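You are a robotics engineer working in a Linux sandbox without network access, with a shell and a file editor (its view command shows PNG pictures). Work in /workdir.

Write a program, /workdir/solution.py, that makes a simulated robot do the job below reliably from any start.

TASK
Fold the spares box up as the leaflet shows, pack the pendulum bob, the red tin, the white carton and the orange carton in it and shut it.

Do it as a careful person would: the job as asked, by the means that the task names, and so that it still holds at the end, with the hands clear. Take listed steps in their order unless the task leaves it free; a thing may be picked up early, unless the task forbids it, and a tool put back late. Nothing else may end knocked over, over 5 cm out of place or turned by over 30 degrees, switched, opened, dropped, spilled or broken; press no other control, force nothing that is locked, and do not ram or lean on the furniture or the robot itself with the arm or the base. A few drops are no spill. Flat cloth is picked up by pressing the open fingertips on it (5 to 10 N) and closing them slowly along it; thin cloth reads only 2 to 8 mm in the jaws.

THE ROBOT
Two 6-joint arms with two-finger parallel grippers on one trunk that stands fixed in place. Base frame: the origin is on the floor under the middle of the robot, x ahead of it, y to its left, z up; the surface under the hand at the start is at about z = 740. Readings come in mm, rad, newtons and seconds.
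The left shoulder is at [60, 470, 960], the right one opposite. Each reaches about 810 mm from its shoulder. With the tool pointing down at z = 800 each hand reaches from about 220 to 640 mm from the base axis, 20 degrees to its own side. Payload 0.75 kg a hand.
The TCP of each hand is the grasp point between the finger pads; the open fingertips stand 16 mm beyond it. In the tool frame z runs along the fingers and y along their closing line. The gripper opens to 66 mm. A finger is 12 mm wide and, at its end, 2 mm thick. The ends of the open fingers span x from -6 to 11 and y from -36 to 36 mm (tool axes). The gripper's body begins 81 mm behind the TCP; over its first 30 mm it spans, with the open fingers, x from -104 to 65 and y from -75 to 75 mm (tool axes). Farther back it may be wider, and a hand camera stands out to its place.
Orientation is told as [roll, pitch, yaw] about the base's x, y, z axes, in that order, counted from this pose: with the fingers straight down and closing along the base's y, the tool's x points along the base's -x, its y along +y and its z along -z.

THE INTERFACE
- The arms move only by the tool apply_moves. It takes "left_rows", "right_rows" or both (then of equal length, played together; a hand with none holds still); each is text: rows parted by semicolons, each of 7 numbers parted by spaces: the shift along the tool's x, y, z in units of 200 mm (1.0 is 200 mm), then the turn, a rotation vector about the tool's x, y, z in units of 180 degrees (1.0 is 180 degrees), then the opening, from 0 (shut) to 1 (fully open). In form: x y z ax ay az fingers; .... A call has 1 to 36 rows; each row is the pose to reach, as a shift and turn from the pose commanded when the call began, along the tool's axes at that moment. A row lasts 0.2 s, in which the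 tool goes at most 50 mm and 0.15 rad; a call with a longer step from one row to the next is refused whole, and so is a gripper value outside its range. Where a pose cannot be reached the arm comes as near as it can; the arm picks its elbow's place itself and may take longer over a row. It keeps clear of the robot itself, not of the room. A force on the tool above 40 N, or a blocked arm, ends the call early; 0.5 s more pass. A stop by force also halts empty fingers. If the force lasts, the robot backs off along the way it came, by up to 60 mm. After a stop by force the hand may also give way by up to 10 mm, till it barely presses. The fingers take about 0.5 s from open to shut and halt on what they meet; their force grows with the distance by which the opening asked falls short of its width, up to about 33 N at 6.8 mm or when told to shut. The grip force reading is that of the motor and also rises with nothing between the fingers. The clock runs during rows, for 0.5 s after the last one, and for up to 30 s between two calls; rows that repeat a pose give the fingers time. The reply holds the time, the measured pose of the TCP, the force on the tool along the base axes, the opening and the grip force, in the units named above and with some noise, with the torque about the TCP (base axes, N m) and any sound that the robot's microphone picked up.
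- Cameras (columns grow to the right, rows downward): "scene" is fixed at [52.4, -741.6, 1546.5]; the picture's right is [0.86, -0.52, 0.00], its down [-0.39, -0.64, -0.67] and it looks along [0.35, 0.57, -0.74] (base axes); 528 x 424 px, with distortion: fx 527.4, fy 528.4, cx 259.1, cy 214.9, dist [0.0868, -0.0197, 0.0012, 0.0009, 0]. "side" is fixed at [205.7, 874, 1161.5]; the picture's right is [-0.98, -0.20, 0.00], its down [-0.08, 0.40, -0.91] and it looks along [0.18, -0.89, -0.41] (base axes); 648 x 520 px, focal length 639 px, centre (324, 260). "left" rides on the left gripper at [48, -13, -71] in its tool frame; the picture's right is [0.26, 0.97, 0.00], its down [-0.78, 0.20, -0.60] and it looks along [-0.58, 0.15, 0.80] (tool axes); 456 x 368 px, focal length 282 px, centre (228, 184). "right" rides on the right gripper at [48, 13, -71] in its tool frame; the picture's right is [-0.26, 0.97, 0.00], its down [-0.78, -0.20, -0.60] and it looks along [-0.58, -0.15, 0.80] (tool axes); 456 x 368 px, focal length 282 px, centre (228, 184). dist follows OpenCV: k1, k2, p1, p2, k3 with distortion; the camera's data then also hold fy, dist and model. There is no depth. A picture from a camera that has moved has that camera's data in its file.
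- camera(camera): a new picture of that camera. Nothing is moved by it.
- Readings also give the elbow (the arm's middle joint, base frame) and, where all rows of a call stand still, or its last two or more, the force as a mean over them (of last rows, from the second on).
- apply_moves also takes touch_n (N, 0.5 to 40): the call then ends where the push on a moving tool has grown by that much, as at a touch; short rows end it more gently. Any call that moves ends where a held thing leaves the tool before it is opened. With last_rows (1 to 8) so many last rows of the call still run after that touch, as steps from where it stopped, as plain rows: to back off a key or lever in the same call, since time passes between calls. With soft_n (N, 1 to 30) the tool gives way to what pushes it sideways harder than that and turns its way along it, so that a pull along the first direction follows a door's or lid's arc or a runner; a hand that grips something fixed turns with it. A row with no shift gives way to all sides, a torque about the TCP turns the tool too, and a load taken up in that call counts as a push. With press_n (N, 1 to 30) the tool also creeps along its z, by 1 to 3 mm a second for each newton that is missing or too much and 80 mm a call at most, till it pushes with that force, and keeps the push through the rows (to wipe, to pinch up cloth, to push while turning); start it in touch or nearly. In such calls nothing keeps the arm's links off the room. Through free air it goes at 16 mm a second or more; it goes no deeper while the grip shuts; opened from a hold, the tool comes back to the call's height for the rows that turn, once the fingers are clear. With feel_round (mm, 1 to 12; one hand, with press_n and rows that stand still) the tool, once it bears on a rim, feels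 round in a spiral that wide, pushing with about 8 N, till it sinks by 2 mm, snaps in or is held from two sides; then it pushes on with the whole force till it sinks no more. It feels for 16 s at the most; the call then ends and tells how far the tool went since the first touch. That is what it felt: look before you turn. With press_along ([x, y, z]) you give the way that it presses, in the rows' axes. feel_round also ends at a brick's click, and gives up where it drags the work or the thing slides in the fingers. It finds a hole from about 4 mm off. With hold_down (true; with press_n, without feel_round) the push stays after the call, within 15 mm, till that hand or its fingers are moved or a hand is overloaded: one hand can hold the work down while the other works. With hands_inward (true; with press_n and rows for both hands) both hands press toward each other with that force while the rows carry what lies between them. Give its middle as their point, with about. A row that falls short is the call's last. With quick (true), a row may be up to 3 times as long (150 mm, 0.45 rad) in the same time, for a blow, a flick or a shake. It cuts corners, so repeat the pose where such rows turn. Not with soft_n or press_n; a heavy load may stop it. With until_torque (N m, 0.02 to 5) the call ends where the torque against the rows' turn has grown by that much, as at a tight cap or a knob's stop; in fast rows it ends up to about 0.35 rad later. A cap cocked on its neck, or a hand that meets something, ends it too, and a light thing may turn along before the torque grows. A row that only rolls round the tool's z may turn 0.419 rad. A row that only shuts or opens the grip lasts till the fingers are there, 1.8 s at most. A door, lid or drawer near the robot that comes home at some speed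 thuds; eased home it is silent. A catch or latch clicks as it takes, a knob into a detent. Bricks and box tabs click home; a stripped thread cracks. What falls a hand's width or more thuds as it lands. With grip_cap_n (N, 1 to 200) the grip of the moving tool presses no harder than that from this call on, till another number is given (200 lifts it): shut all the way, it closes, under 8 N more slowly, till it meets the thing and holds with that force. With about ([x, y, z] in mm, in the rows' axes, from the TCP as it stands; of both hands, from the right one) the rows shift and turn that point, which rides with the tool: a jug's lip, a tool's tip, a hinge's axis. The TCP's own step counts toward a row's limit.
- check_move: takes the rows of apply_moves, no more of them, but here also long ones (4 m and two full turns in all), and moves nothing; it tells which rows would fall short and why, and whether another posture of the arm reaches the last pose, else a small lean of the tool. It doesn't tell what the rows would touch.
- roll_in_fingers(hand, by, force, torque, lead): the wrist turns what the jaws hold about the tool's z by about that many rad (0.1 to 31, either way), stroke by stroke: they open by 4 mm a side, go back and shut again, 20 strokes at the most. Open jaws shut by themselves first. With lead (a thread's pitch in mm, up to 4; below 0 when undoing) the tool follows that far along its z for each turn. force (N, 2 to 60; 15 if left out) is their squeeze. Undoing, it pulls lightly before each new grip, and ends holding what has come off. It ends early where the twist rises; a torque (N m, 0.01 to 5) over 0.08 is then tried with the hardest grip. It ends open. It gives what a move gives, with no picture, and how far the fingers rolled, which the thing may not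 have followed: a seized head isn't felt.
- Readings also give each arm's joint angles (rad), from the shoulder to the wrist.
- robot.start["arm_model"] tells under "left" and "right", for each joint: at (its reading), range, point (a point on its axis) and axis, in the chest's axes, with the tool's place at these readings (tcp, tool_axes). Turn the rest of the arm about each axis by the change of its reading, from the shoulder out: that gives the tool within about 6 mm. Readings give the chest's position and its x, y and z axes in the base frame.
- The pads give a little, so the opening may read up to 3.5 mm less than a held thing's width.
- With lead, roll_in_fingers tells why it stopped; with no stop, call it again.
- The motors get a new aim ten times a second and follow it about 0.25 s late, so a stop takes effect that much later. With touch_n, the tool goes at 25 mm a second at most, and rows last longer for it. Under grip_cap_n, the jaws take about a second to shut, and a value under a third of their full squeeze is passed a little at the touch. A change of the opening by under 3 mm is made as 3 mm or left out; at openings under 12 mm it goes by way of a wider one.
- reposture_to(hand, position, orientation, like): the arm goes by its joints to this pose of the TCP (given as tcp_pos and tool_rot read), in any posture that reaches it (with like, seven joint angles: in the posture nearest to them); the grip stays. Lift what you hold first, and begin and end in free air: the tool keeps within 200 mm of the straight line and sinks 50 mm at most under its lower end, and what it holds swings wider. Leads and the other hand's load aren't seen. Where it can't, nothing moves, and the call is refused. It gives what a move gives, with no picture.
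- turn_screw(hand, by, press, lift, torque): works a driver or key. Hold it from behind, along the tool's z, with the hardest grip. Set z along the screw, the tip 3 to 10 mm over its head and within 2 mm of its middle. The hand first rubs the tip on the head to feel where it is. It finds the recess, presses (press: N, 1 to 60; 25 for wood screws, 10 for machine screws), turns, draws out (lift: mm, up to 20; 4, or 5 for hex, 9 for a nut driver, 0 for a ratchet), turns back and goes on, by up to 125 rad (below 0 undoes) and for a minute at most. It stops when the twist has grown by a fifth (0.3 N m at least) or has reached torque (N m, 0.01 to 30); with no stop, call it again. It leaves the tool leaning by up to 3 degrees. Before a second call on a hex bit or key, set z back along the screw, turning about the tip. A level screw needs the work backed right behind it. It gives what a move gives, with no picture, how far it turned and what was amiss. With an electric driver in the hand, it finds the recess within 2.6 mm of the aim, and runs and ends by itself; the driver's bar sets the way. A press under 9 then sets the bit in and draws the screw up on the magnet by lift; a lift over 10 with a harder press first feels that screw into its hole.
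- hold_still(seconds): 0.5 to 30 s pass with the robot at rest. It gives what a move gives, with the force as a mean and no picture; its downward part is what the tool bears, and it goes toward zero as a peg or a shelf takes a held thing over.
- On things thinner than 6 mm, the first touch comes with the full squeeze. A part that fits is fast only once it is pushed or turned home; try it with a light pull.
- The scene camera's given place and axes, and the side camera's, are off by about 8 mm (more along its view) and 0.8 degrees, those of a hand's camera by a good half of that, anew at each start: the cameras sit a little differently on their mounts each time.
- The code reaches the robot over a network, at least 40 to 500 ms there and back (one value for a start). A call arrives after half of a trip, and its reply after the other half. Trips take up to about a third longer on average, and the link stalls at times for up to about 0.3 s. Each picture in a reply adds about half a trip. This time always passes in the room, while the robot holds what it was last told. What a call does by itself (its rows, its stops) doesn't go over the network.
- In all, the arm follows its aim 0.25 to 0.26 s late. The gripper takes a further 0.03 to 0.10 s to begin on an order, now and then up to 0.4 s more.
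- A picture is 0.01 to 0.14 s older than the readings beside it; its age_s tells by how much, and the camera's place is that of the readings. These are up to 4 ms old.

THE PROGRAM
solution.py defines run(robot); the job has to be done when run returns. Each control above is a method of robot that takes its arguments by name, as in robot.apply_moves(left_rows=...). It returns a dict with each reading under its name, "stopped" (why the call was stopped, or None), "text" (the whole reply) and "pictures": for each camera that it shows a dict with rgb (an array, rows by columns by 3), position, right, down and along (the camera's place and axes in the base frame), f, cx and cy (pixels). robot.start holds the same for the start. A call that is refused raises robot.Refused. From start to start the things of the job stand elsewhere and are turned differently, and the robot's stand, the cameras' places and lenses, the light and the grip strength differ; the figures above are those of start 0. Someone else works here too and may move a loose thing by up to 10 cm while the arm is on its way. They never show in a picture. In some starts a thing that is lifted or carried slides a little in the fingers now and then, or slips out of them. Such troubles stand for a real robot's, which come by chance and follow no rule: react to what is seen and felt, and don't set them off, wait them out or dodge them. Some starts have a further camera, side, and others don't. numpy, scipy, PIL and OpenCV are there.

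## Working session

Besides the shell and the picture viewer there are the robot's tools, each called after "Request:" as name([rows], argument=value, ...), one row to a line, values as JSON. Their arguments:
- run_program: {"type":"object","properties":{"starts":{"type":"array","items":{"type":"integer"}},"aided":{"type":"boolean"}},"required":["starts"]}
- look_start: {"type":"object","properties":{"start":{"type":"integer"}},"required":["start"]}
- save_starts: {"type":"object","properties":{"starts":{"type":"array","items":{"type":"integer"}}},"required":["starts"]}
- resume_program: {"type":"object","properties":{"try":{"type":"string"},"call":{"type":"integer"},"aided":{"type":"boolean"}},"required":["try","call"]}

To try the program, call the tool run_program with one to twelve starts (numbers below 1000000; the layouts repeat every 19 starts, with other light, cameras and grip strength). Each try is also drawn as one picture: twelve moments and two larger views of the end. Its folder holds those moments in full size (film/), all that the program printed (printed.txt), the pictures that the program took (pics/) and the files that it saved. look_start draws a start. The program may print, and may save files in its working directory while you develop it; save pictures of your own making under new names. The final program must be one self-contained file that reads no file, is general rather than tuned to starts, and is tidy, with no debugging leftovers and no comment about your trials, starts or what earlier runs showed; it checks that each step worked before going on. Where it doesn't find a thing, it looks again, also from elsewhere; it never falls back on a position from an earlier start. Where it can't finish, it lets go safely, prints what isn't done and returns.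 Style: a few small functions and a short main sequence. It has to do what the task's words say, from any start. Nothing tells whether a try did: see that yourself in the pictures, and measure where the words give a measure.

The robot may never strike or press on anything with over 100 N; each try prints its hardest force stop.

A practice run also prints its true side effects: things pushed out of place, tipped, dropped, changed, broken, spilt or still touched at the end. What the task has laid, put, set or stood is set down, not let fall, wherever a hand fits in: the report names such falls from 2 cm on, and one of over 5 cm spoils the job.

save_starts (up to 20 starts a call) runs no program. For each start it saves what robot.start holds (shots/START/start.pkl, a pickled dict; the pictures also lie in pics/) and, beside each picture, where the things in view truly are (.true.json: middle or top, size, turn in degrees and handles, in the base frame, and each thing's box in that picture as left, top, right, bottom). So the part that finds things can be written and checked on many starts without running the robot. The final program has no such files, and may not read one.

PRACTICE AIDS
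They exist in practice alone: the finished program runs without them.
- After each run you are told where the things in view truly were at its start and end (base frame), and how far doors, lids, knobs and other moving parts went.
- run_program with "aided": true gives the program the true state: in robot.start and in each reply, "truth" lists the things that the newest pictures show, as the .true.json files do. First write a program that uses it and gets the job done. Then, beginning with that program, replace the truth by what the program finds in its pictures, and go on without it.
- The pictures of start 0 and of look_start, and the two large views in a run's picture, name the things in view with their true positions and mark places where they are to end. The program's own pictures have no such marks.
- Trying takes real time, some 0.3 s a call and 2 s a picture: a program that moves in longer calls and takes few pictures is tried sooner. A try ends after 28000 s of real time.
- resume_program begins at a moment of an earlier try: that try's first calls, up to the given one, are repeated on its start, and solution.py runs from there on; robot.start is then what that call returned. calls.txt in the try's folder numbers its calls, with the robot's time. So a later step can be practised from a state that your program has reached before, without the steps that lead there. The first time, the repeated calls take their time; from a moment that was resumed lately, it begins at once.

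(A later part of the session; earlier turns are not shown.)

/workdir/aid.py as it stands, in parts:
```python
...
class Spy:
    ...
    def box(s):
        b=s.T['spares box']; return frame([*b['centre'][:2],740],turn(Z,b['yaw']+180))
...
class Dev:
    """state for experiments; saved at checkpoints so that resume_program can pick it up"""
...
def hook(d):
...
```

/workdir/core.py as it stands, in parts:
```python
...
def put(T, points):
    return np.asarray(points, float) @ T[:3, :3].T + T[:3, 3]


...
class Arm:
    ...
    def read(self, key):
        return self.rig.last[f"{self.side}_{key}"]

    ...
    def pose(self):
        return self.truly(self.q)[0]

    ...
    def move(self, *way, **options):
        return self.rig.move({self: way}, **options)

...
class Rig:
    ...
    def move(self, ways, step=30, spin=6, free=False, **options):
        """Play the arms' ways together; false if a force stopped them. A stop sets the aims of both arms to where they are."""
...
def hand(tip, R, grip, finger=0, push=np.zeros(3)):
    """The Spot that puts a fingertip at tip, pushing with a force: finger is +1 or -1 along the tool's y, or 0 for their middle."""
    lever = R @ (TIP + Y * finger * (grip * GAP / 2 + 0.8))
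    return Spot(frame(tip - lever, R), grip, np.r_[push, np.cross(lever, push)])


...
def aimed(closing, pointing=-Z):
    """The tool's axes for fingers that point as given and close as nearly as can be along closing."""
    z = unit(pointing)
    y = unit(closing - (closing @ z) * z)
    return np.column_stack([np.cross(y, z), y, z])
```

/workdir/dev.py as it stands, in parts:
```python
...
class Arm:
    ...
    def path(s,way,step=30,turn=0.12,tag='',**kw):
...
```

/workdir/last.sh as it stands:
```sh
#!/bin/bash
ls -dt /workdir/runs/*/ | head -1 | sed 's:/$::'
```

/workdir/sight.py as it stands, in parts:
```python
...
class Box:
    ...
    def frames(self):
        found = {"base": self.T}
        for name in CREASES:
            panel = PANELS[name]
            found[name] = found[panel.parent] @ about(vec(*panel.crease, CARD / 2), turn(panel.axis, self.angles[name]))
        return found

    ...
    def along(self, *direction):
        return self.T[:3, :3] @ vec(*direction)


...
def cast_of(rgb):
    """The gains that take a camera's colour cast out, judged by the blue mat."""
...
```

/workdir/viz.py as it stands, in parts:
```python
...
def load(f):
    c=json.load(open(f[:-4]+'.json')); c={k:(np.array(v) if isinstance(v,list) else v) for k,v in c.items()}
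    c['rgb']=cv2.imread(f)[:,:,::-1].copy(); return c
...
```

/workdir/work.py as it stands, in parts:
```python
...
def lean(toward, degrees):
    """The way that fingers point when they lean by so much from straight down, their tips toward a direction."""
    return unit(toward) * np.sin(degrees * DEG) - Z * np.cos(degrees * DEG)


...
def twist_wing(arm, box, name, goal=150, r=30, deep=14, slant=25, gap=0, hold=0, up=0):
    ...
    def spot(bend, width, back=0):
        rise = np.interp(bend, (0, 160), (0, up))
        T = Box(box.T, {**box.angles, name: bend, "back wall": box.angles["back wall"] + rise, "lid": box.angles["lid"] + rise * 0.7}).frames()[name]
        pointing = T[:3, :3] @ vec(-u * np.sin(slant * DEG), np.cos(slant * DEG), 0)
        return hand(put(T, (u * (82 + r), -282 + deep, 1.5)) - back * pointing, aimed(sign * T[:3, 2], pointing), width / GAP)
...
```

View /workdir/v/a.png

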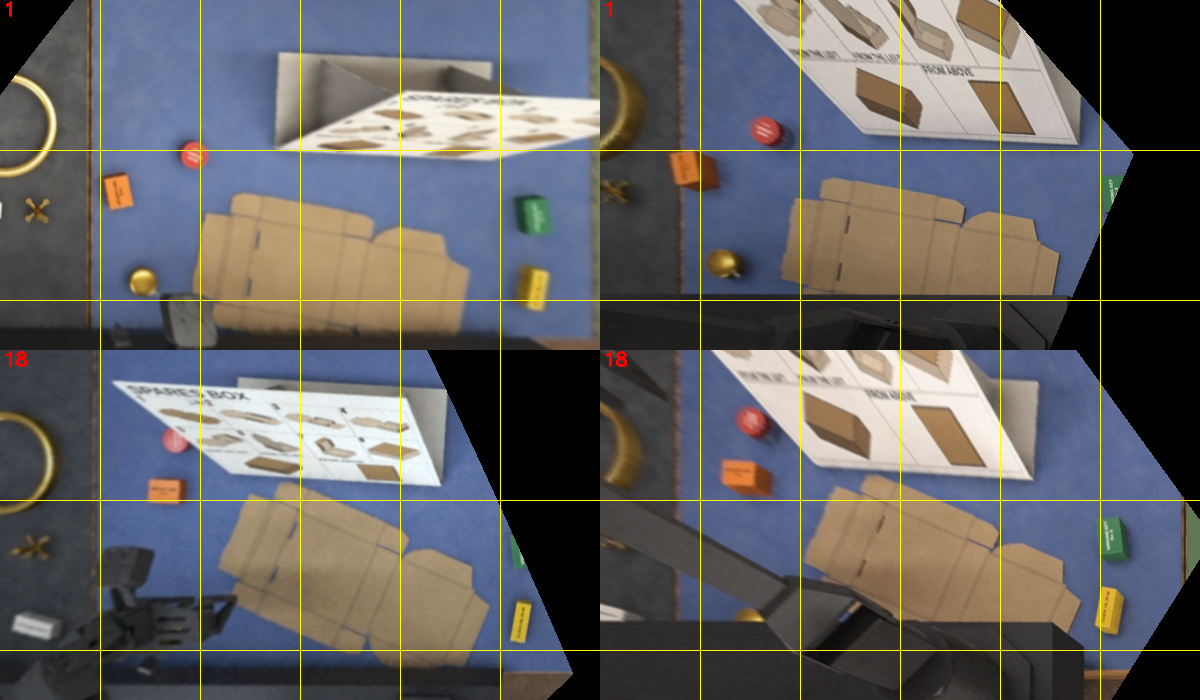

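```bash
cd /workdir
cut -c1-230 runs/076_start14/log.txt | tail -22; cut -c1-230 runs/077_start14/log.txt
```

```text
[-0.   0.3  0.9]
536 LID under [  11.  -249.1   90.5] [ -11.4 -249.5   90.5] [-2  5 10] [ 3 -2  3] g 20.8 0.0 box 393 -56 3 | RB~81.8 LB~82.3 B=25.9 LID=11.1 LW=91.2 RW=90.4 FL=80.0 
538 LID (52, 30, 115) [   9.2 -137.8  150. ] [ -13.2 -138.2  150.2] [-1  4 10] [ 1 -1 -8] g 20.8 0.0 box 393 -56 3 | RB~81.8 LB~82.3 B=60.9 LID=18.0 LW=91.2 RW=90.4 FL=80.0 
540 LID (58, 36, 10) [  10.5 -116.6   53.6] [ -11.9 -117.1   53.6] [-3  4 12] [-8 -4  4] g 20.8 0.0 box 393 -56 3 | RB=87.4 LB=87.4 B=63.5 LID=16.1 LW=91.2 RW=90.4 FL~80.0 
542 LID (90, 25, 3) [  8.2 -91.8  50. ] [-14.2 -92.2  50.2] [-3  4 12] [ 0 -4 -6] g 20.8 0.0 box 393 -56 3 | RB=90.0 LB=90.0 B=90.5 LID=16.5 LW=91.2 RW=90.4 FL~80.0 
544 LID (90, 48, 45) [ 11.9 -66.   73.5] [-10.5 -66.1  73.8] [-4  4 11] [ 1 -5 -6] g 20.8 0.2 box 393 -56 3 | RB=90.1 LB=90.1 B=90.5 LID=45.3 LW=91.2 RW=90.4 FL=79.9 
546 LID (90, 58, 55) [ 11.1 -49.6  78.7] [-11.3 -49.9  78.8] [-3  6 12] [-8 -9  4] g 20.8 0.0 box 393 -56 3 | RB=90.1 LB=90.1 B=90.5 LID=54.9 LW=91.2 RW=90.3 FL=79.9 
== saved 546 
548 LID (90, 66, 65) [ 12.2 -36.4  75.8] [-10.2 -36.8  75.8] [-3  4 12] [ -8 -10   5] g 20.8 0.1 box 393 -56 3 | RB=90.1 LB=90.1 B=90.5 LID=65.6 LW=91.2 RW=90.3 FL=79.9 
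550 LID (90, 72, 72) [ 13.2 -29.7  74.6] [ -8.9 -29.9  74.8] [-3  4 11] [-10 -13   7] g 20.5 0.1 box 393 -56 3 | RB=90.1 LB=90.1 B=90.6 LID=69.2 LW=91.2 RW=90.3 FL=80.1 
552 LID (90, 77, 80) [ 19.9 -26.2  74.6] [ -3.3 -26.4  74.5] [-2  6 11] [-15 -21  17] g 21.6 2.9 box 396 -53 4 | RB=91.3 LB=91.9 B=90.7 LID=69.0 LW=91.2 RW=90.3 FL=81.6 
554 LID (90, 82, 85) [ 24.7 -22.5  74.6] [  3.1 -22.4  74.5] [-2  8 13] [-16 -27  26] g 20.0 5.0 box 401 -49 5 | RB=100.1 LB=101.8 B=91.0 LID=68.6 LW=91.2 RW=90.3 FL=82.5 
== saved 554 
557 LID horn off [13.7 -7.1 64.9] [-6.5 -7.2 65. ] [ 1  0 -7] [-1 -1  5] g 18.6 0.1 box 398 -38 8 | RB=90.0 LB=90.0 B=90.5 LID=80.0 LW=91.2 RW=90.3 FL=68.2 
559 LID (90, 87, 90, 60, 5) [14.  -5.5 59. ] [-6.2 -5.6 59.1] [ 2  0 -6] [ -8 -12  12] g 18.6 0.0 box 398 -37 8 | RB=90.1 LB=90.1 B=90.6 LID=85.3 LW=91.2 RW=90.3 FL~68.2 
561 LID (90, 90, 90, 60, 8) [14.5 -3.9 57.2] [-5.7 -4.1 57.2] [ 1  0 -7] [ -9 -11  17] g 18.6 0.0 box 399 -36 8 | RB=90.1 LB=90.1 B=90.6 LID=86.8 LW=91.2 RW=90.3 FL~68.2 
563 LID (90, 90, 90, 60, 15) [14.8 -3.4 56.6] [-5.4 -3.7 56.5] [ 1 -1 -6] [ 1 -3 22] g 18.6 0.4 box 399 -36 8 | RB=90.1 LB=90.1 B=90.5 LID=87.4 LW=91.2 RW=90.3 FL~68.2 
== saved 563 
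565 LID up [13.7  0.9 62.5] [-6.5  0.5 62.5] [ 2 -1 -5] [ 7  5 -6] g 18.6 0.0 box 400 -34 8 | RB=89.9 LB=89.9 B=90.4 LID=83.5 LW=91.2 RW=90.3 FL~68.2 
567 LID up [  9.4  -0.3 138.1] [-10.8  -0.7 138.2] [ 2 -1 -6] [ 0  0 -7] g 18.6 0.1 box 400 -34 8 | RB=88.5 LB=88.5 B=75.7 LID=57.8 LW=91.2 RW=90.3 FL=44.0 
570 LID later [ -63.1 -330.3  174.8] [ -63.9 -350.5  174.5] [ 2 -1 -4] [10  2 -3] g 18.6 0.0 box 400 -34 8 | RB=86.4 LB~88.5 B~75.7 LID=51.6 LW~91.2 RW=90.3 FL=44.0 
== saved 571 
548 LID 65 [ 11.6 -37.   76.5] [-10.8 -37.   76.6] [-4  5 11] [-8 -9  4] g 20.8 0.0 box 393 -56 3 | T=83.2 I=95.9 B=90.5 LID=64.3 LW=91.2 RW=90.3 FL=79.9 
550 LID back [ -3.9 102.6  58.6] [ -3.9 101.1  59.1] [-8 10  2] [-6 -8  3] g 0.0 23.7 box 392 -55 4 | T=83.4 I=95.7 B=90.5 LID=64.5 LW=91.2 RW=90.3 FL=79.9 
552 LID fence [-0.7 78.5 55. ] [-0.7 77.  55.5] [-10  13   1] [-6 -6  4] g 0.0 23.7 box 392 -55 4 | T=83.4 I=95.7 B=90.5 LID=64.4 LW=91.2 RW=90.3 FL=98.1 
554 LID (90, 70, 70) [ 12.4 -30.2  75. ] [-10.  -30.2  75.1] [-8 12  1] [ -9 -11   7] g 20.8 0.4 box 393 -53 4 | T=83.4 I=95.7 B=90.5 LID=68.4 LW=91.2 RW=90.3 FL=102.4 
556 LID (90, 74, 74) [ 14.8 -26.3  73.8] [ -7.9 -26.1  73.8] [-6 11  2] [ -7 -10  10] g 21.1 0.6 box 395 -50 4 | T=83.4 I=95.7 B=90.5 LID=69.6 LW=91.2 RW=90.3 FL=103.3 
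558 LID (90, 77, 77) [ 18.3 -24.2  73.1] [ -4.4 -23.8  73.1] [-7 13  1] [-11 -15  14] g 21.1 1.7 box 399 -47 3 | T=83.4 I=95.7 B=90.5 LID=70.3 LW=91.2 RW=90.3 FL=102.2 
560 LID (90, 80, 80) [ 21.1 -21.1  72.3] [ -1.8 -20.6  72.2] [-5 13 -1] [-11 -17  17] g 21.3 1.6 box 401 -45 3 | T=83.4 I=95.7 B=90.5 LID=71.1 LW=91.2 RW=90.3 FL=101.2 
== saved 560 
563 LID horn off [ 15.  -14.5  66.2] [ -7.4 -14.2  66.3] [ 9 -8 -2] [-3 -6  4] g 20.8 0.0 box 398 -42 4 | T=83.5 I~95.7 B=90.5 LID=78.6 LW=91.2 RW=90.3 FL=96.4 
565 LID (90, 85, 85, 60, 5) [ 12.4 -10.8  57.1] [-10.  -10.6  57.2] [ 8 -8 -2] [-7 -8  5] g 20.8 0.3 box 398 -42 4 | T=83.5 I~95.7 B=90.5 LID=88.0 LW=91.2 RW=90.3 FL=92.0 
567 LID (90, 90, 90, 60, 5) [14.4 -5.5 52.9] [-7.7 -5.3 53. ] [ 7 -6 -2] [ -8 -11  10] g 20.5 0.1 box 398 -41 4 | T=83.5 I~95.7 B=90.5 LID=91.8 LW=91.2 RW=90.3 FL=88.6 
569 LID (90, 90, 90, 60, 10) [14.  -4.2 52.3] [-8.4 -4.  52.4] [ 7 -7 -2] [-1 -4 12] g 20.8 0.0 box 398 -41 4 | T=83.5 I~95.7 B=90.5 LID=91.8 LW=91.2 RW=90.3 FL=88.6 
571 LID (90, 90, 90, 60, 15) [14.3 -3.8 51.9] [-8.1 -3.6 52.1] [ 7 -6 -3] [ 1 -3 15] g 20.8 0.0 box 398 -41 4 | T=83.5 I~95.7 B=90.5 LID=91.8 LW=91.2 RW=90.3 FL=88.5 
== saved 571 
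573 LID up [11.6 -0.4 59.5] [-10.8  -0.3  59.6] [ 5 -6 -2] [ 1  2 -8] g 20.8 0.0 box 398 -41 4 | T=83.5 I~95.7 B=87.2 LID=90.4 LW=91.2 RW=90.3 FL=88.8 
575 LID up [ 10.8  -1.  138.8] [-11.6  -1.1 138.8] [ 6 -4 -3] [ 0  0 -6] g 20.8 0.1 box 398 -41 4 | T=83.5 I~95.7 B=87.2 LID=90.4 LW=91.2 RW=90.3 FL=88.8 
578 LID later [ -63.5 -327.2  172.1] [ -64.4 -349.6  171.7] [ 5 -4 -2] [10  2 -1] g 20.8 0.1 box 398 -41 4 | T=83.5 I=95.6 B=87.2 LID~90.4 LW~91.2 RW~90.3 FL=88.8 
== saved 578 
```

```bash
cd /workdir; cat > solution.py <<'E'
import sys; sys.path.insert(0,'/workdir')
from aid import *
from work import *
import work
DV=0
@guard
def run(s):
    d=Dev(s,('076_start14',546)); R,L=d.R,d.L; hook(d); s.hide=('RF','LF','RS','LS','F','RB','LB','T','I','LW','RW'); n=work.note
    d.cam='scene'; d.arm=R; box=d.box; v=box.along(0,1,0); u=box.along(1,0,0)
    SG=1 if aimed(u,lean(v,60))[2,0]>0 else -1
    def spot(B,LID,at,pitch,push=0,clear=0):
        T=Box(box.T,{'back wall':B,'lid':LID}).frames()['lid']
        return hand(put(T,(0,-135.7-at,-4-clear)),aimed(SG*u,lean(v,90-pitch)),0.3,0,T[:3,2]*push)
    k=1 if L.pose[:3,1]@v>0 else -1
    fence=lambda at,z,push=0,sl=36: hand(box.at(0,at+DV,z),aimed(k*v,lean(-v,sl)),0,-k,-v*push)
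    L.move(fence(95,57,0,45),fence(105,60),step=10); d.arm=L; n('lid','back'); d.arm=R
    R.move(spot(90,67,65,55,3),step=4); n('lid',67); d.arm=L
    L.move(fence(88,59,1),fence(72,58,4),step=4); n('lid','fence'); d.arm=R
    for w in (90,71,70,57,4),(90,75,70,59,4),(90,78,70,60,4),(90,81,70,60,4):
        R.move(spot(*w),step=4); n('lid',w[:3])
    d.arm=L; n('lid','fence'); d.arm=R
    L.move(fence(110,62),fence(140,110),step=8,free=True); n('lid','horn off')
    for w in (90,86,80,60,5),(90,90,90,60,5),(90,90,90,60,12):
        R.move(spot(*w),step=4); n('lid',w)
    R.move(spot(90,90,90,60),spot(90,90,90,60,0,10),step=4)
    R.move(spot(90,90,90,60,0,90),free=True); n('lid','up')
E
```

```text
(no output)
```

Request:
resume_program(try="076_start14", call=546, aided=true)

```text
start 14: the program ran to its end; ended at 1071 s after 26 calls; force stops 0; side effects: none; picture: runs/078_start14/film.png
truly, at the start (base frame, mm): spares box middle [365.0, -130.0, 741.0], turned 171.0 degrees; pendulum bob middle [343.0, 99.0, 749.0], turned -134.0 degrees; spares box inside top [365.0, -131.0, 743.0], turned 171.0 degrees; red tin middle [439.0, 160.0, 749.0], turned 12.0 degrees; white carton middle [322.0, 244.0, 749.0], turned 73.0 degrees; orange carton middle [583.0, -30.0, 750.0], turned -1.0 degrees; spares box right side middle [255.0, -112.0, 741.0], turned to 0.0 degrees (shut 90.0, open 0.0); spares box back wall middle [348.0, -240.0, 741.0], turned to -0.0 degrees (shut 90.0, open 0.0); spares box front wall middle [382.0, -20.0, 741.0], turned to -0.0 degrees (shut 90.0, open 0.0); spares box right back ear middle [238.0, -222.0, 741.0], turned to 0.0 degrees (shut 90.0, open 0.0); spares box left side middle [475.0, -147.0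, 741.0], turned to 0.0 degrees (shut 90.0, open 0.0); spares box right front ear middle [273.0, -1.0, 741.0], turned to -0.0 degrees (shut 90.0, open 0.0); spares box wall top middle [387.0, 8.0, 741.0], turned to -0.0 degrees (shut 90.0, open 0.0); spares box left back ear middle [458.0, -256.0, 741.0], turned to 0.0 degrees (shut 90.0, open 0.0); spares box inner wall middle [391.0, 35.0, 741.0], turned to 0.0 degrees (shut 90.0, open 0.0); spares box left front ear middle [492.0, -36.0, 741.0], turned to -0.0 degrees (shut 90.0, open 0.0)
truly, at the end (base frame, mm): spares box middle [395.0, -34.0, 741.0], turned -175.0 degrees; pendulum bob middle [367.0, -76.0, 752.0], turned -176.0 degrees; spares box inside top [395.0, -36.0, 743.0], turned -175.0 degrees; red tin middle [429.0, -7.0, 752.0], turned 16.0 degrees; white carton middle [322.0, 244.0, 749.0], turned 73.0 degrees; orange carton middle [583.0, -30.0, 750.0], turned -1.0 degrees; spares box wall top middle [388.0, 49.0, 791.0], turned to 83.3 degrees (shut 90.0, open 0.0); spares box lid flap middle [388.0, 41.0, 781.0], turned to 89.6 degrees (shut 90.0, open 0.0); spares box lid middle [395.0, -42.0, 796.0], turned to 89.2 degrees (shut 90.0, open 0.0); spares box front wall middle [387.0, 52.0, 766.0], turned to 89.4 degrees (shut 90.0, open 0.0); spares box inner wall middle [388.0, 45.0, 767.0], turned to 95.8 degrees (shut 90.0, open 0.0); spares box back wall middle [402.0, -122.0, 766.0], turned to 87.1 degrees (shut 90.0, open 0.0); spares box right lid wing middle [313.0, -44.0, 777.0], turned to 90.3 degrees (shut 90.0, open 0.0); spares box left lid wing middle [476.0, -31.0, 777.0], turned to 91.2 degrees (shut 90.0, open 0.0); spares box right back ear middle [342.0, -122.0, 766.0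], turned to 89.4 degrees (shut 90.0, open 0.0); spares box left back ear middle [460.0, -113.0, 766.0], turned to 89.4 degrees (shut 90.0, open 0.0)
truly, parts that move: spares box right side turns from 90 (shut) to 0 (open) degrees: 0 at the start, 0 to 89.4 on the way, 89.4 at the end; spares box back wall turns from 90 (shut) to 0 (open) degrees: -0 at the start, -0 to 90.5 on the way, 87.1 at the end; spares box front wall turns from 90 (shut) to 0 (open) degrees: -0 at the start, -0 to 90.5 on the way, 89.4 at the end; spares box right back ear turns from 90 (shut) to 0 (open) degrees: 0 at the start, 0 to 90.1 on the way, 89.4 at the end; spares box left side turns from 90 (shut) to 0 (open) degrees: 0 at the start, 0 to 89.4 on the way, 89.4 at the end; spares box right front ear turns from 90 (shut) to 0 (open) degrees: -0 at the start, -0 to -0 on the way, -0 at the end; spares box wall top turns from 90 (shut) to 0 (open) degrees: -0 at the start, -0 to 83.3 on the way, 83.3 at the end; spares box left back ear turns from 90 (shut) to 0 (open) degrees: 0 at the start, 0 to 90.1 on the way, 89.4 at the end
```

```bash
cd /workdir; cut -c1-200 $(./last.sh)/log.txt
```

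```text
548 LID back [ -1.3 107.2  54.8] [ -1.3 105.9  55.8] [ 0  0 -7] [-6 -6  3] g 0.0 23.9 box 392 -54 4 | B=90.5 LID=54.9 FL=79.9 
550 LID 67 [ 11.4 -34.4  77. ] [-11.  -34.6  76.9] [ 1  0 -7] [-9 -9  5] g 20.8 0.0 box 391 -45 4 | B=90.5 LID=60.1 FL=79.9 
552 LID fence [-1.8 71.2 56.7] [-1.7 69.9 57.6] [-8 12  2] [-6 -7  5] g 0.0 25.1 box 391 -44 4 | B=90.5 LID=60.7 FL=106.6 
554 LID (90, 71, 70) [ 13.6 -30.6  75.3] [ -9.1 -30.4  75.4] [-7  9  3] [ -9 -11   8] g 21.1 0.9 box 392 -41 5 | B=90.5 LID=60.9 FL=112.5 
556 LID (90, 75, 70) [ 14.2 -27.1  73.1] [ -8.7 -27.   73.2] [-6  8  2] [-10 -12  10] g 21.3 1.2 box 393 -38 5 | B=90.5 LID=64.3 FL=121.4 
558 LID (90, 78, 70) [ 13.5 -25.9  71.3] [ -9.4 -25.7  71.4] [-5  9  2] [ -9 -13  12] g 21.3 1.9 box 393 -38 5 | B=90.5 LID=66.6 FL=124.7 
560 LID (90, 81, 70) [ 14.9 -24.9  70.9] [ -8.3 -24.8  70.9] [-5  8  1] [-10 -14  17] g 21.6 2.3 box 394 -37 5 | B=90.5 LID=67.0 FL=124.4 
561 LID fence [-1.6 71.5 54.1] [-1.6 70.2 55. ] [-5  8  1] [-10 -14  17] g 0.0 24.3 box 394 -37 5 | B=90.5 LID=67.0 FL=124.4 
563 LID horn off [ 14.5 -22.9  64.5] [ -7.9 -22.8  64.5] [ 9 -8 -6] [-4 -7  6] g 20.8 0.0 box 394 -37 5 | B=90.5 LID=76.4 FL=96.5 
565 LID (90, 86, 80, 60, 5) [ 13.6 -16.5  56.1] [ -8.8 -16.3  56.2] [ 8 -8 -7] [-7 -9  7] g 20.8 0.0 box 394 -36 5 | B=90.5 LID=88.9 FL=91.3 
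567 LID (90, 90, 90, 60, 5) [15.5 -5.9 53. ] [-6.9 -5.7 53. ] [ 7 -8 -5] [ -9 -11  10] g 20.8 0.1 box 394 -35 5 | B=90.5 LID=91.8 FL~91.3 
569 LID (90, 90, 90, 60, 12) [16.  -6.1 53. ] [-6.4 -5.8 53. ] [ 7 -7 -5] [ 0 -4 14] g 20.8 0.0 box 395 -34 5 | B=90.5 LID=91.8 FL~91.3 
572 LID up [ 11.1   1.1 138.6] [-11.3   1.  138.7] [ 5 -6 -6] [ 2  1 -8] g 20.8 0.1 box 395 -34 5 | B=87.1 LID=89.2 FL=89.6 
```

```bash
cd /workdir; python3 - <<'E'
s=open('solution.py').read()
a=s.index("    L.move(fence(95,57")
s=s[:a]+'''    R.move(spot(90,58,75,58,3),spot(90,60,95,60,3),step=6); n('lid','slid')
    R.move(spot(90,62,92,60,3),step=6); n('lid','eased')
    L.move(fence(95,57,0,45),fence(105,60),step=10); d.arm=L; n('lid','back'); d.arm=R
    R.move(spot(90,67,92,60,3),step=4); n('lid',67); d.arm=L
    L.move(fence(88,59,1),fence(73,58,3),step=4); n('lid','fence'); d.arm=R
    for w in (90,71,92,60,3),(90,75,92,60,3),(90,78,92,60,3),(90,81,92,60,3):
        R.move(spot(*w),step=4); n('lid',w[:3])
    d.arm=L; n('lid','fence'); d.arm=R
    L.move(fence(110,62),fence(140,110),step=8,free=True); n('lid','horn off')
    for w in (90,86,92,60,5),(90,90,92,60,5),(90,90,92,60,12):
        R.move(spot(*w),step=4); n('lid',w)
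    R.move(spot(90,90,92,60),spot(90,90,92,60,0,10),step=4)
    R.move(spot(90,90,92,60,0,90),free=True); n('lid','up')
'''
open('solution.py','w').write(s)
E
```

```text
(no output)
```

Request:
resume_program(try="076_start14", call=546, aided=true)

```text
start 14: the program ran to its end; ended at 1074 s after 30 calls; force stops 0; side effects: none; picture: runs/079_start14/film.png
truly, at the start (base frame, mm): spares box middle [365.0, -130.0, 741.0], turned 171.0 degrees; pendulum bob middle [343.0, 99.0, 749.0], turned -134.0 degrees; spares box inside top [365.0, -131.0, 743.0], turned 171.0 degrees; red tin middle [439.0, 160.0, 749.0], turned 12.0 degrees; white carton middle [322.0, 244.0, 749.0], turned 73.0 degrees; orange carton middle [583.0, -30.0, 750.0], turned -1.0 degrees; spares box right side middle [255.0, -112.0, 741.0], turned to 0.0 degrees (shut 90.0, open 0.0); spares box back wall middle [348.0, -240.0, 741.0], turned to -0.0 degrees (shut 90.0, open 0.0); spares box front wall middle [382.0, -20.0, 741.0], turned to -0.0 degrees (shut 90.0, open 0.0); spares box right back ear middle [238.0, -222.0, 741.0], turned to 0.0 degrees (shut 90.0, open 0.0); spares box left side middle [475.0, -147.0, 741.0], turned to 0.0 degrees (shut 90.0, open 0.0); spares box right front ear middle [273.0, -1.0, 741.0], turned to -0.0 degrees (shut 90.0, open 0.0); spares box wall top middle [387.0, 8.0, 741.0], turned to -0.0 degrees (shut 90.0, open 0.0); spares box left back ear middle [458.0, -256.0, 741.0], turned to 0.0 degrees (shut 90.0, open 0.0); spares box inner wall middle [391.0, 35.0, 741.0], turned to 0.0 degrees (shut 90.0, open 0.0); spares box left front ear middle [492.0, -36.0, 741.0], turned to -0.0 degrees (shut 90.0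, open 0.0)
truly, at the end (base frame, mm): spares box middle [398.0, -46.0, 741.0], turned -176.0 degrees; pendulum bob middle [370.0, -87.0, 752.0], turned -177.0 degrees; spares box inside top [399.0, -48.0, 743.0], turned -176.0 degrees; red tin middle [433.0, -19.0, 752.0], turned 15.0 degrees; white carton middle [322.0, 244.0, 749.0], turned 73.0 degrees; orange carton middle [583.0, -30.0, 750.0], turned -1.0 degrees; spares box wall top middle [392.0, 38.0, 791.0], turned to 83.4 degrees (shut 90.0, open 0.0); spares box lid middle [399.0, -53.0, 790.0], turned to 92.9 degrees (shut 90.0, open 0.0); spares box front wall middle [392.0, 41.0, 766.0], turned to 89.4 degrees (shut 90.0, open 0.0); spares box inner wall middle [393.0, 34.0, 767.0], turned to 95.7 degrees (shut 90.0, open 0.0); spares box lid flap middle [393.0, 29.0, 769.0], turned to 86.8 degrees (shut 90.0, open 0.0); spares box right lid wing middle [317.0, -56.0, 771.0], turned to 90.3 degrees (shut 90.0, open 0.0); spares box back wall middle [405.0, -133.0, 766.0], turned to 87.4 degrees (shut 90.0, open 0.0); spares box right side middle [312.0, -52.0, 766.0], turned to 89.6 degrees (shut 90.0, open 0.0); spares box left lid wing middle [480.0, -44.0, 771.0], turned to 91.2 degrees (shut 90.0, open 0.0); spares box right back ear middle [346.0, -133.0, 766.0], turned to 89.4 degrees (shut 90.0, open 0.0)
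truly, parts that move: spares box right side turns from 90 (shut) to 0 (open) degrees: 0 at the start, 0 to 89.6 on the way, 89.6 at the end; spares box back wall turns from 90 (shut) to 0 (open) degrees: -0 at the start, -0 to 90.6 on the way, 87.4 at the end; spares box front wall turns from 90 (shut) to 0 (open) degrees: -0 at the start, -0 to 90.5 on the way, 89.4 at the end; spares box right back ear turns from 90 (shut) to 0 (open) degrees: 0 at the start, 0 to 90.4 on the way, 89.4 at the end; spares box left side turns from 90 (shut) to 0 (open) degrees: 0 at the start, 0 to 89.6 on the way, 89.6 at the end; spares box right front ear turns from 90 (shut) to 0 (open) degrees: -0 at the start, -0 to -0 on the way, -0 at the end; spares box wall top turns from 90 (shut) to 0 (open) degrees: -0 at the start, -0 to 83.4 on the way, 83.4 at the end; spares box left back ear turns from 90 (shut) to 0 (open) degrees: 0 at the start, 0 to 90.4 on the way, 89.4 at the end
```

```bash
cd /workdir; cut -c1-200 $(./last.sh)/log.txt
```

```text
548 LID slid [ 11.5 -13.1  96.8] [-10.9 -13.   96.9] [-4  5 11] [-10  -9   2] g 20.8 0.0 box 393 -56 3 | B=90.5 LID=59.0 FL=79.9 
550 LID eased [ 11.  -10.4  95.6] [-11.4 -10.6  95.5] [-2  4 12] [4 2 6] g 20.8 0.0 box 393 -56 3 | B=90.5 LID=60.5 FL=79.9 
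552 LID back [ -0.7 107.5  54.2] [ -0.7 106.2  55.1] [-1  0 -8] [-1 -1  6] g 0.0 25.6 box 393 -56 3 | B=90.5 LID=60.8 FL=79.9 
554 LID 67 [10.7 -8.3 86.9] [-11.7  -8.3  87. ] [ 0  0 -8] [-8 -8  4] g 20.8 0.1 box 393 -56 3 | B=90.5 LID=66.5 FL=79.9 
556 LID fence [-1.2 75.2 53.1] [-1.2 73.9 54. ] [-10  12   1] [-7 -8  5] g 0.0 25.8 box 393 -56 3 | B=90.5 LID=66.4 FL=91.8 
558 LID (90, 71, 92) [12.1 -5.4 86.3] [-10.3  -5.4  86.3] [-7 10  0] [-10 -12  12] g 20.8 1.0 box 394 -53 4 | B=90.5 LID=66.6 FL=93.7 
560 LID (90, 75, 92) [13.8 -2.  85.1] [-8.9 -2.  85. ] [-4  8 -3] [-10 -13  15] g 21.1 1.4 box 396 -50 4 | B=90.5 LID=67.3 FL=95.2 
562 LID (90, 78, 92) [16.2 -0.  85.1] [-6.7  0.1 84.9] [-4  7 -1] [-10 -15  20] g 21.3 2.2 box 397 -49 4 | B=90.6 LID=67.8 FL=95.7 
564 LID (90, 81, 92) [13.3  1.6 70.2] [-6.9  1.7 70.1] [-4  6 -2] [-1 -3  5] g 18.6 0.1 box 399 -46 4 | B=88.2 LID=81.0 FL=113.4 
565 LID fence [-1.3 75.6 48.7] [-1.3 74.3 49.6] [-4  6 -2] [-1 -3  5] g 0.0 25.4 box 399 -46 4 | B=88.2 LID=81.0 FL=113.4 
567 LID horn off [12.7  2.  69.1] [-7.5  2.  69. ] [10 -9 -7] [-1 -2  5] g 18.6 0.1 box 399 -46 4 | B=88.3 LID=81.8 FL=93.6 
569 LID (90, 86, 92, 60, 5) [11.   1.6 58.8] [-9.2  1.5 58.8] [ 8 -9 -7] [-2 -3  5] g 18.6 0.1 box 398 -46 4 | B=87.9 LID=89.5 FL=89.7 
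571 LID (90, 90, 92, 60, 5) [11.   2.2 52.8] [-9.2  2.2 52.8] [ 7 -8 -6] [-2 -3  6] g 18.6 0.0 box 398 -46 4 | B=88.6 LID=93.2 FL=86.7 
573 LID (90, 90, 92, 60, 12) [10.8  2.5 51.4] [-9.4  2.4 51.4] [ 7 -6 -6] [ 7  5 11] g 18.6 0.1 box 398 -46 4 | B=88.8 LID=93.5 FL=86.4 
576 LID up [ 10.1   1.1 139.3] [-10.1   1.1 139.4] [ 6 -6 -4] [-1  1 -8] g 18.6 0.0 box 398 -46 4 | B=87.4 LID=92.9 FL=86.8 
```

```bash
cd /workdir; python3 - <<'E'
s=open('solution.py').read()
a=s.index("    L.move(fence(95,57")
b=s.index("    L.move(fence(110,62),fence(140")
s=s[:a]+'''    def tuck(LID,FL,push=0,clear=0):
        T=Box(box.T,{'back wall':90,'lid':LID,'lid flap':FL}).frames()['lid flap']
        return hand(put(T,(0,-299.7-23,-clear)),aimed(k*v,lean(-v,36)),0,-k,-v*push)
    L.move(fence(95,57,0,45),fence(115,70),step=10); d.arm=L; n('lid','back'); d.arm=R
    d.rig.move({R:[spot(90,68,92,60,3)],L:[tuck(68,80,0,20)]},step=4); n('lid',67); d.arm=L
    L.move(tuck(68,80),tuck(68,108,4),step=4); n('lid','fence')
    for LID in (71,74,77,80):
        d.rig.move({R:[spot(90,LID,92,60,4)],L:[tuck(LID,108,4)]},step=4); n('lid',LID)
    d.arm=R; R.move(spot(90,83,92,60,4),step=4); n('lid',83)
'''+s[b:]
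open('solution.py','w').write(s)
E
```

```text
(no output)
```

Request:
resume_program(try="076_start14", call=546, aided=true)

```text
start 14: the program ran to its end; ended at 1077 s after 31 calls; force stops 0; side effects: none; picture: runs/080_start14/film.png
truly, at the start (base frame, mm): spares box middle [365.0, -130.0, 741.0], turned 171.0 degrees; pendulum bob middle [343.0, 99.0, 749.0], turned -134.0 degrees; spares box inside top [365.0, -131.0, 743.0], turned 171.0 degrees; red tin middle [439.0, 160.0, 749.0], turned 12.0 degrees; white carton middle [322.0, 244.0, 749.0], turned 73.0 degrees; orange carton middle [583.0, -30.0, 750.0], turned -1.0 degrees; spares box right side middle [255.0, -112.0, 741.0], turned to 0.0 degrees (shut 90.0, open 0.0); spares box back wall middle [348.0, -240.0, 741.0], turned to -0.0 degrees (shut 90.0, open 0.0); spares box front wall middle [382.0, -20.0, 741.0], turned to -0.0 degrees (shut 90.0, open 0.0); spares box right back ear middle [238.0, -222.0, 741.0], turned to 0.0 degrees (shut 90.0, open 0.0); spares box left side middle [475.0, -147.0, 741.0], turned to 0.0 degrees (shut 90.0, open 0.0); spares box right front ear middle [273.0, -1.0, 741.0], turned to -0.0 degrees (shut 90.0, open 0.0); spares box wall top middle [387.0, 8.0, 741.0], turned to -0.0 degrees (shut 90.0, open 0.0); spares box left back ear middle [458.0, -256.0, 741.0], turned to 0.0 degrees (shut 90.0, open 0.0); spares box inner wall middle [391.0, 35.0, 741.0], turned to 0.0 degrees (shut 90.0, open 0.0); spares box left front ear middle [492.0, -36.0, 741.0], turned to -0.0 degrees (shut 90.0, open 0.0)
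truly, at the end (base frame, mm): spares box middle [392.0, -54.0, 741.0], turned -176.0 degrees; pendulum bob middle [364.0, -95.0, 752.0], turned -177.0 degrees; spares box inside top [392.0, -56.0, 743.0], turned -176.0 degrees; red tin middle [427.0, -28.0, 752.0], turned 15.0 degrees; white carton middle [322.0, 244.0, 749.0], turned 73.0 degrees; orange carton middle [583.0, -30.0, 750.0], turned -1.0 degrees; spares box wall top middle [387.0, 29.0, 791.0], turned to 83.3 degrees (shut 90.0, open 0.0); spares box lid middle [393.0, -62.0, 791.0], turned to 92.2 degrees (shut 90.0, open 0.0); spares box front wall middle [387.0, 32.0, 766.0], turned to 89.5 degrees (shut 90.0, open 0.0); spares box lid flap middle [387.0, 21.0, 772.0], turned to 87.4 degrees (shut 90.0, open 0.0); spares box inner wall middle [387.0, 25.0, 767.0], turned to 95.8 degrees (shut 90.0, open 0.0); spares box left lid wing middle [474.0, -53.0, 772.0], turned to 91.2 degrees (shut 90.0, open 0.0); spares box right lid wing middle [311.0, -64.0, 772.0], turned to 90.3 degrees (shut 90.0, open 0.0); spares box back wall middle [398.0, -142.0, 766.0], turned to 87.4 degrees (shut 90.0, open 0.0); spares box left side middle [479.0, -49.0, 766.0], turned to 89.6 degrees (shut 90.0, open 0.0); spares box right side middle [306.0, -60.0, 766.0], turned to 89.6 degrees (shut 90.0, open 0.0)
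truly, parts that move: spares box right side turns from 90 (shut) to 0 (open) degrees: 0 at the start, 0 to 89.6 on the way, 89.6 at the end; spares box back wall turns from 90 (shut) to 0 (open) degrees: -0 at the start, -0 to 90.5 on the way, 87.4 at the end; spares box front wall turns from 90 (shut) to 0 (open) degrees: -0 at the start, -0 to 90.5 on the way, 89.5 at the end; spares box right back ear turns from 90 (shut) to 0 (open) degrees: 0 at the start, 0 to 90.1 on the way, 89.4 at the end; spares box left side turns from 90 (shut) to 0 (open) degrees: 0 at the start, 0 to 89.6 on the way, 89.6 at the end; spares box right front ear turns from 90 (shut) to 0 (open) degrees: -0 at the start, -0 to -0 on the way, -0 at the end; spares box wall top turns from 90 (shut) to 0 (open) degrees: -0 at the start, -0 to 83.3 on the way, 83.3 at the end; spares box left back ear turns from 90 (shut) to 0 (open) degrees: 0 at the start, 0 to 92.2 on the way, 92.2 at the end
```

```bash
cd /workdir; cut -c1-200 $(./last.sh)/log.txt
```

```text
548 LID slid [ 11.5 -13.1  96.8] [-10.9 -13.   96.9] [-4  5 11] [-10  -9   2] g 20.8 0.0 box 393 -56 3 | B=90.5 LID=59.0 FL=79.9 
550 LID eased [ 10.8 -10.6  95.2] [-11.6 -10.7  95.1] [-2  4 12] [4 2 6] g 20.8 0.0 box 393 -56 3 | B=90.5 LID=60.7 FL=79.9 
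552 LID back [  0.1 117.6  65.2] [  0.1 116.3  66.1] [ 0 -1 -8] [3 1 6] g 0.0 25.1 box 393 -56 3 | B=90.5 LID=61.0 FL=79.9 
554 LID 67 [10.2 -6.7 85.3] [-12.2  -6.7  85.4] [ 0  0 -8] [-7 -7  4] g 20.8 0.1 box 393 -56 3 | B=90.5 LID=67.8 FL=79.9 
556 LID fence [ 0.  68.7 87.9] [ 0.  67.4 88.8] [-8 11  4] [-5 -6  4] g 0.0 25.4 box 393 -56 3 | B=89.6 LID=69.1 FL=104.8 
558 LID 71 [-2.3 69.5 79.1] [-2.3 68.2 80.1] [0 2 5] [-5 -7  4] g 0.0 25.1 box 393 -56 3 | B=88.5 LID=74.3 FL=107.1 
560 LID 74 [-2.1 70.6 72.5] [-2.1 69.3 73.5] [ 2 -1  4] [-6 -9  5] g 0.0 25.2 box 393 -56 3 | B=88.1 LID=77.5 FL=105.1 
562 LID 77 [-2.8 71.8 62.8] [-2.8 70.5 63.7] [1 0 5] [-7 -8  5] g 0.0 25.5 box 393 -56 3 | B=88.0 LID=81.1 FL=105.0 
564 LID 80 [-3.2 72.3 54.8] [-3.2 71.  55.7] [1 0 5] [-8 -7  5] g 0.0 25.0 box 393 -56 3 | B=88.0 LID=84.6 FL=104.7 
566 LID 83 [10.7 -0.3 62.3] [-11.7  -0.4  62.4] [0 1 3] [-11 -10   5] g 20.8 0.1 box 393 -56 3 | B=87.9 LID=87.2 FL=102.8 
568 LID horn off [10.9 -0.2 61.3] [-11.5  -0.2  61.4] [  9 -10  -7] [-7 -7  3] g 20.8 0.1 box 392 -54 4 | B=87.5 LID=88.2 FL=90.4 
570 LID (90, 86, 92, 60, 5) [10.7  1.  57.9] [-11.7   0.9  58.1] [ 8 -9 -6] [-4 -5  6] g 20.8 0.1 box 392 -54 4 | B=87.6 LID=90.8 FL=88.6 
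572 LID (90, 90, 92, 60, 5) [10.7  2.2 51.9] [-11.7   2.2  51.9] [ 8 -7 -6] [-4 -5  8] g 20.8 0.7 box 392 -54 4 | B=89.5 LID=92.9 FL=87.2 
574 LID (90, 90, 92, 60, 12) [10.9  2.3 51.5] [-11.5   2.3  51.6] [ 7 -7 -6] [ 1  0 10] g 20.8 0.2 box 392 -54 4 | B=89.8 LID=92.6 FL=87.6 
577 LID up [ 10.8   3.4 138.3] [-11.6   3.2 138.4] [ 7 -6 -6] [ 0  0 -8] g 20.8 0.1 box 392 -54 4 | B=87.4 LID=92.2 FL=87.4 
```

```bash
cd /workdir; cp solution.py old/close2.py
cat > itemstat.py <<'E'
import json,glob,pickle
from sight import *
crops={}
for d in sorted(glob.glob('shots/*'),key=lambda s:int(s.split('/')[-1])):
    S=pickle.load(open(d+'/start.pkl','rb'))
    for cam in ('left','right'):
        p=S['pictures'][cam]
        try: g=cast_of(p['rgb'])
        except Exception as e: print(d,cam,e); continue
        for t in json.load(open(f'{d}/pics/000_{cam}.true.json'))['things']:
            if t['name'] in ('pendulum bob','red tin','white carton','orange carton','pendulum spider'):
                l,tp,r,b=t['box']
                if l<3 or tp<3 or r>452 or b>365: continue
                cx,cy=(l+r)/2,(tp+b)/2
                im=cv2.getRectSubPix((p['rgb']*g).clip(0,255).astype(np.uint8),(90,90),(cx,cy))
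                crops.setdefault(t['name'],[]).append(im[...,::-1])
rows=[]
for k,v in crops.items():
    print(k,len(v)); v=(v+[v[0]*0]*32)[:32 if 'spider' not in k else 16]
    rows+= [np.hstack(v[i:i+16]) for i in range(0,len(v),16)]
cv2.imwrite('v/a.png',np.vstack(rows))
E
python3 itemstat.py
```

```text
Traceback (most recent call last):
  File "/workdir/itemstat.py", line 12, in <module>
    l,tp,r,b=t['box']
             ~^^^^^^^
KeyError: 'box'
```

View /workdir/v/a.png

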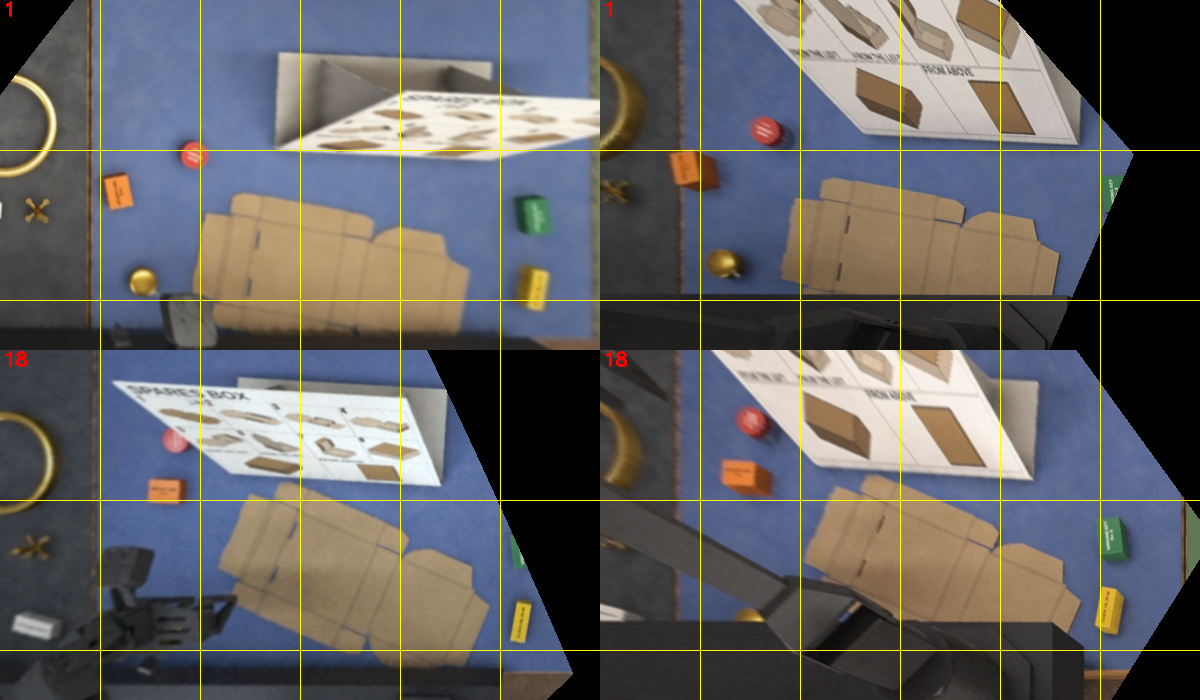

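```bash
cd /workdir; sed -i "s/if t\['name'\] in (/if 'box' in t and t['name'] in (/" itemstat.py; python3 itemstat.py
```

```text
orange carton 38
pendulum spider 25
red tin 35
white carton 22
pendulum bob 27
```

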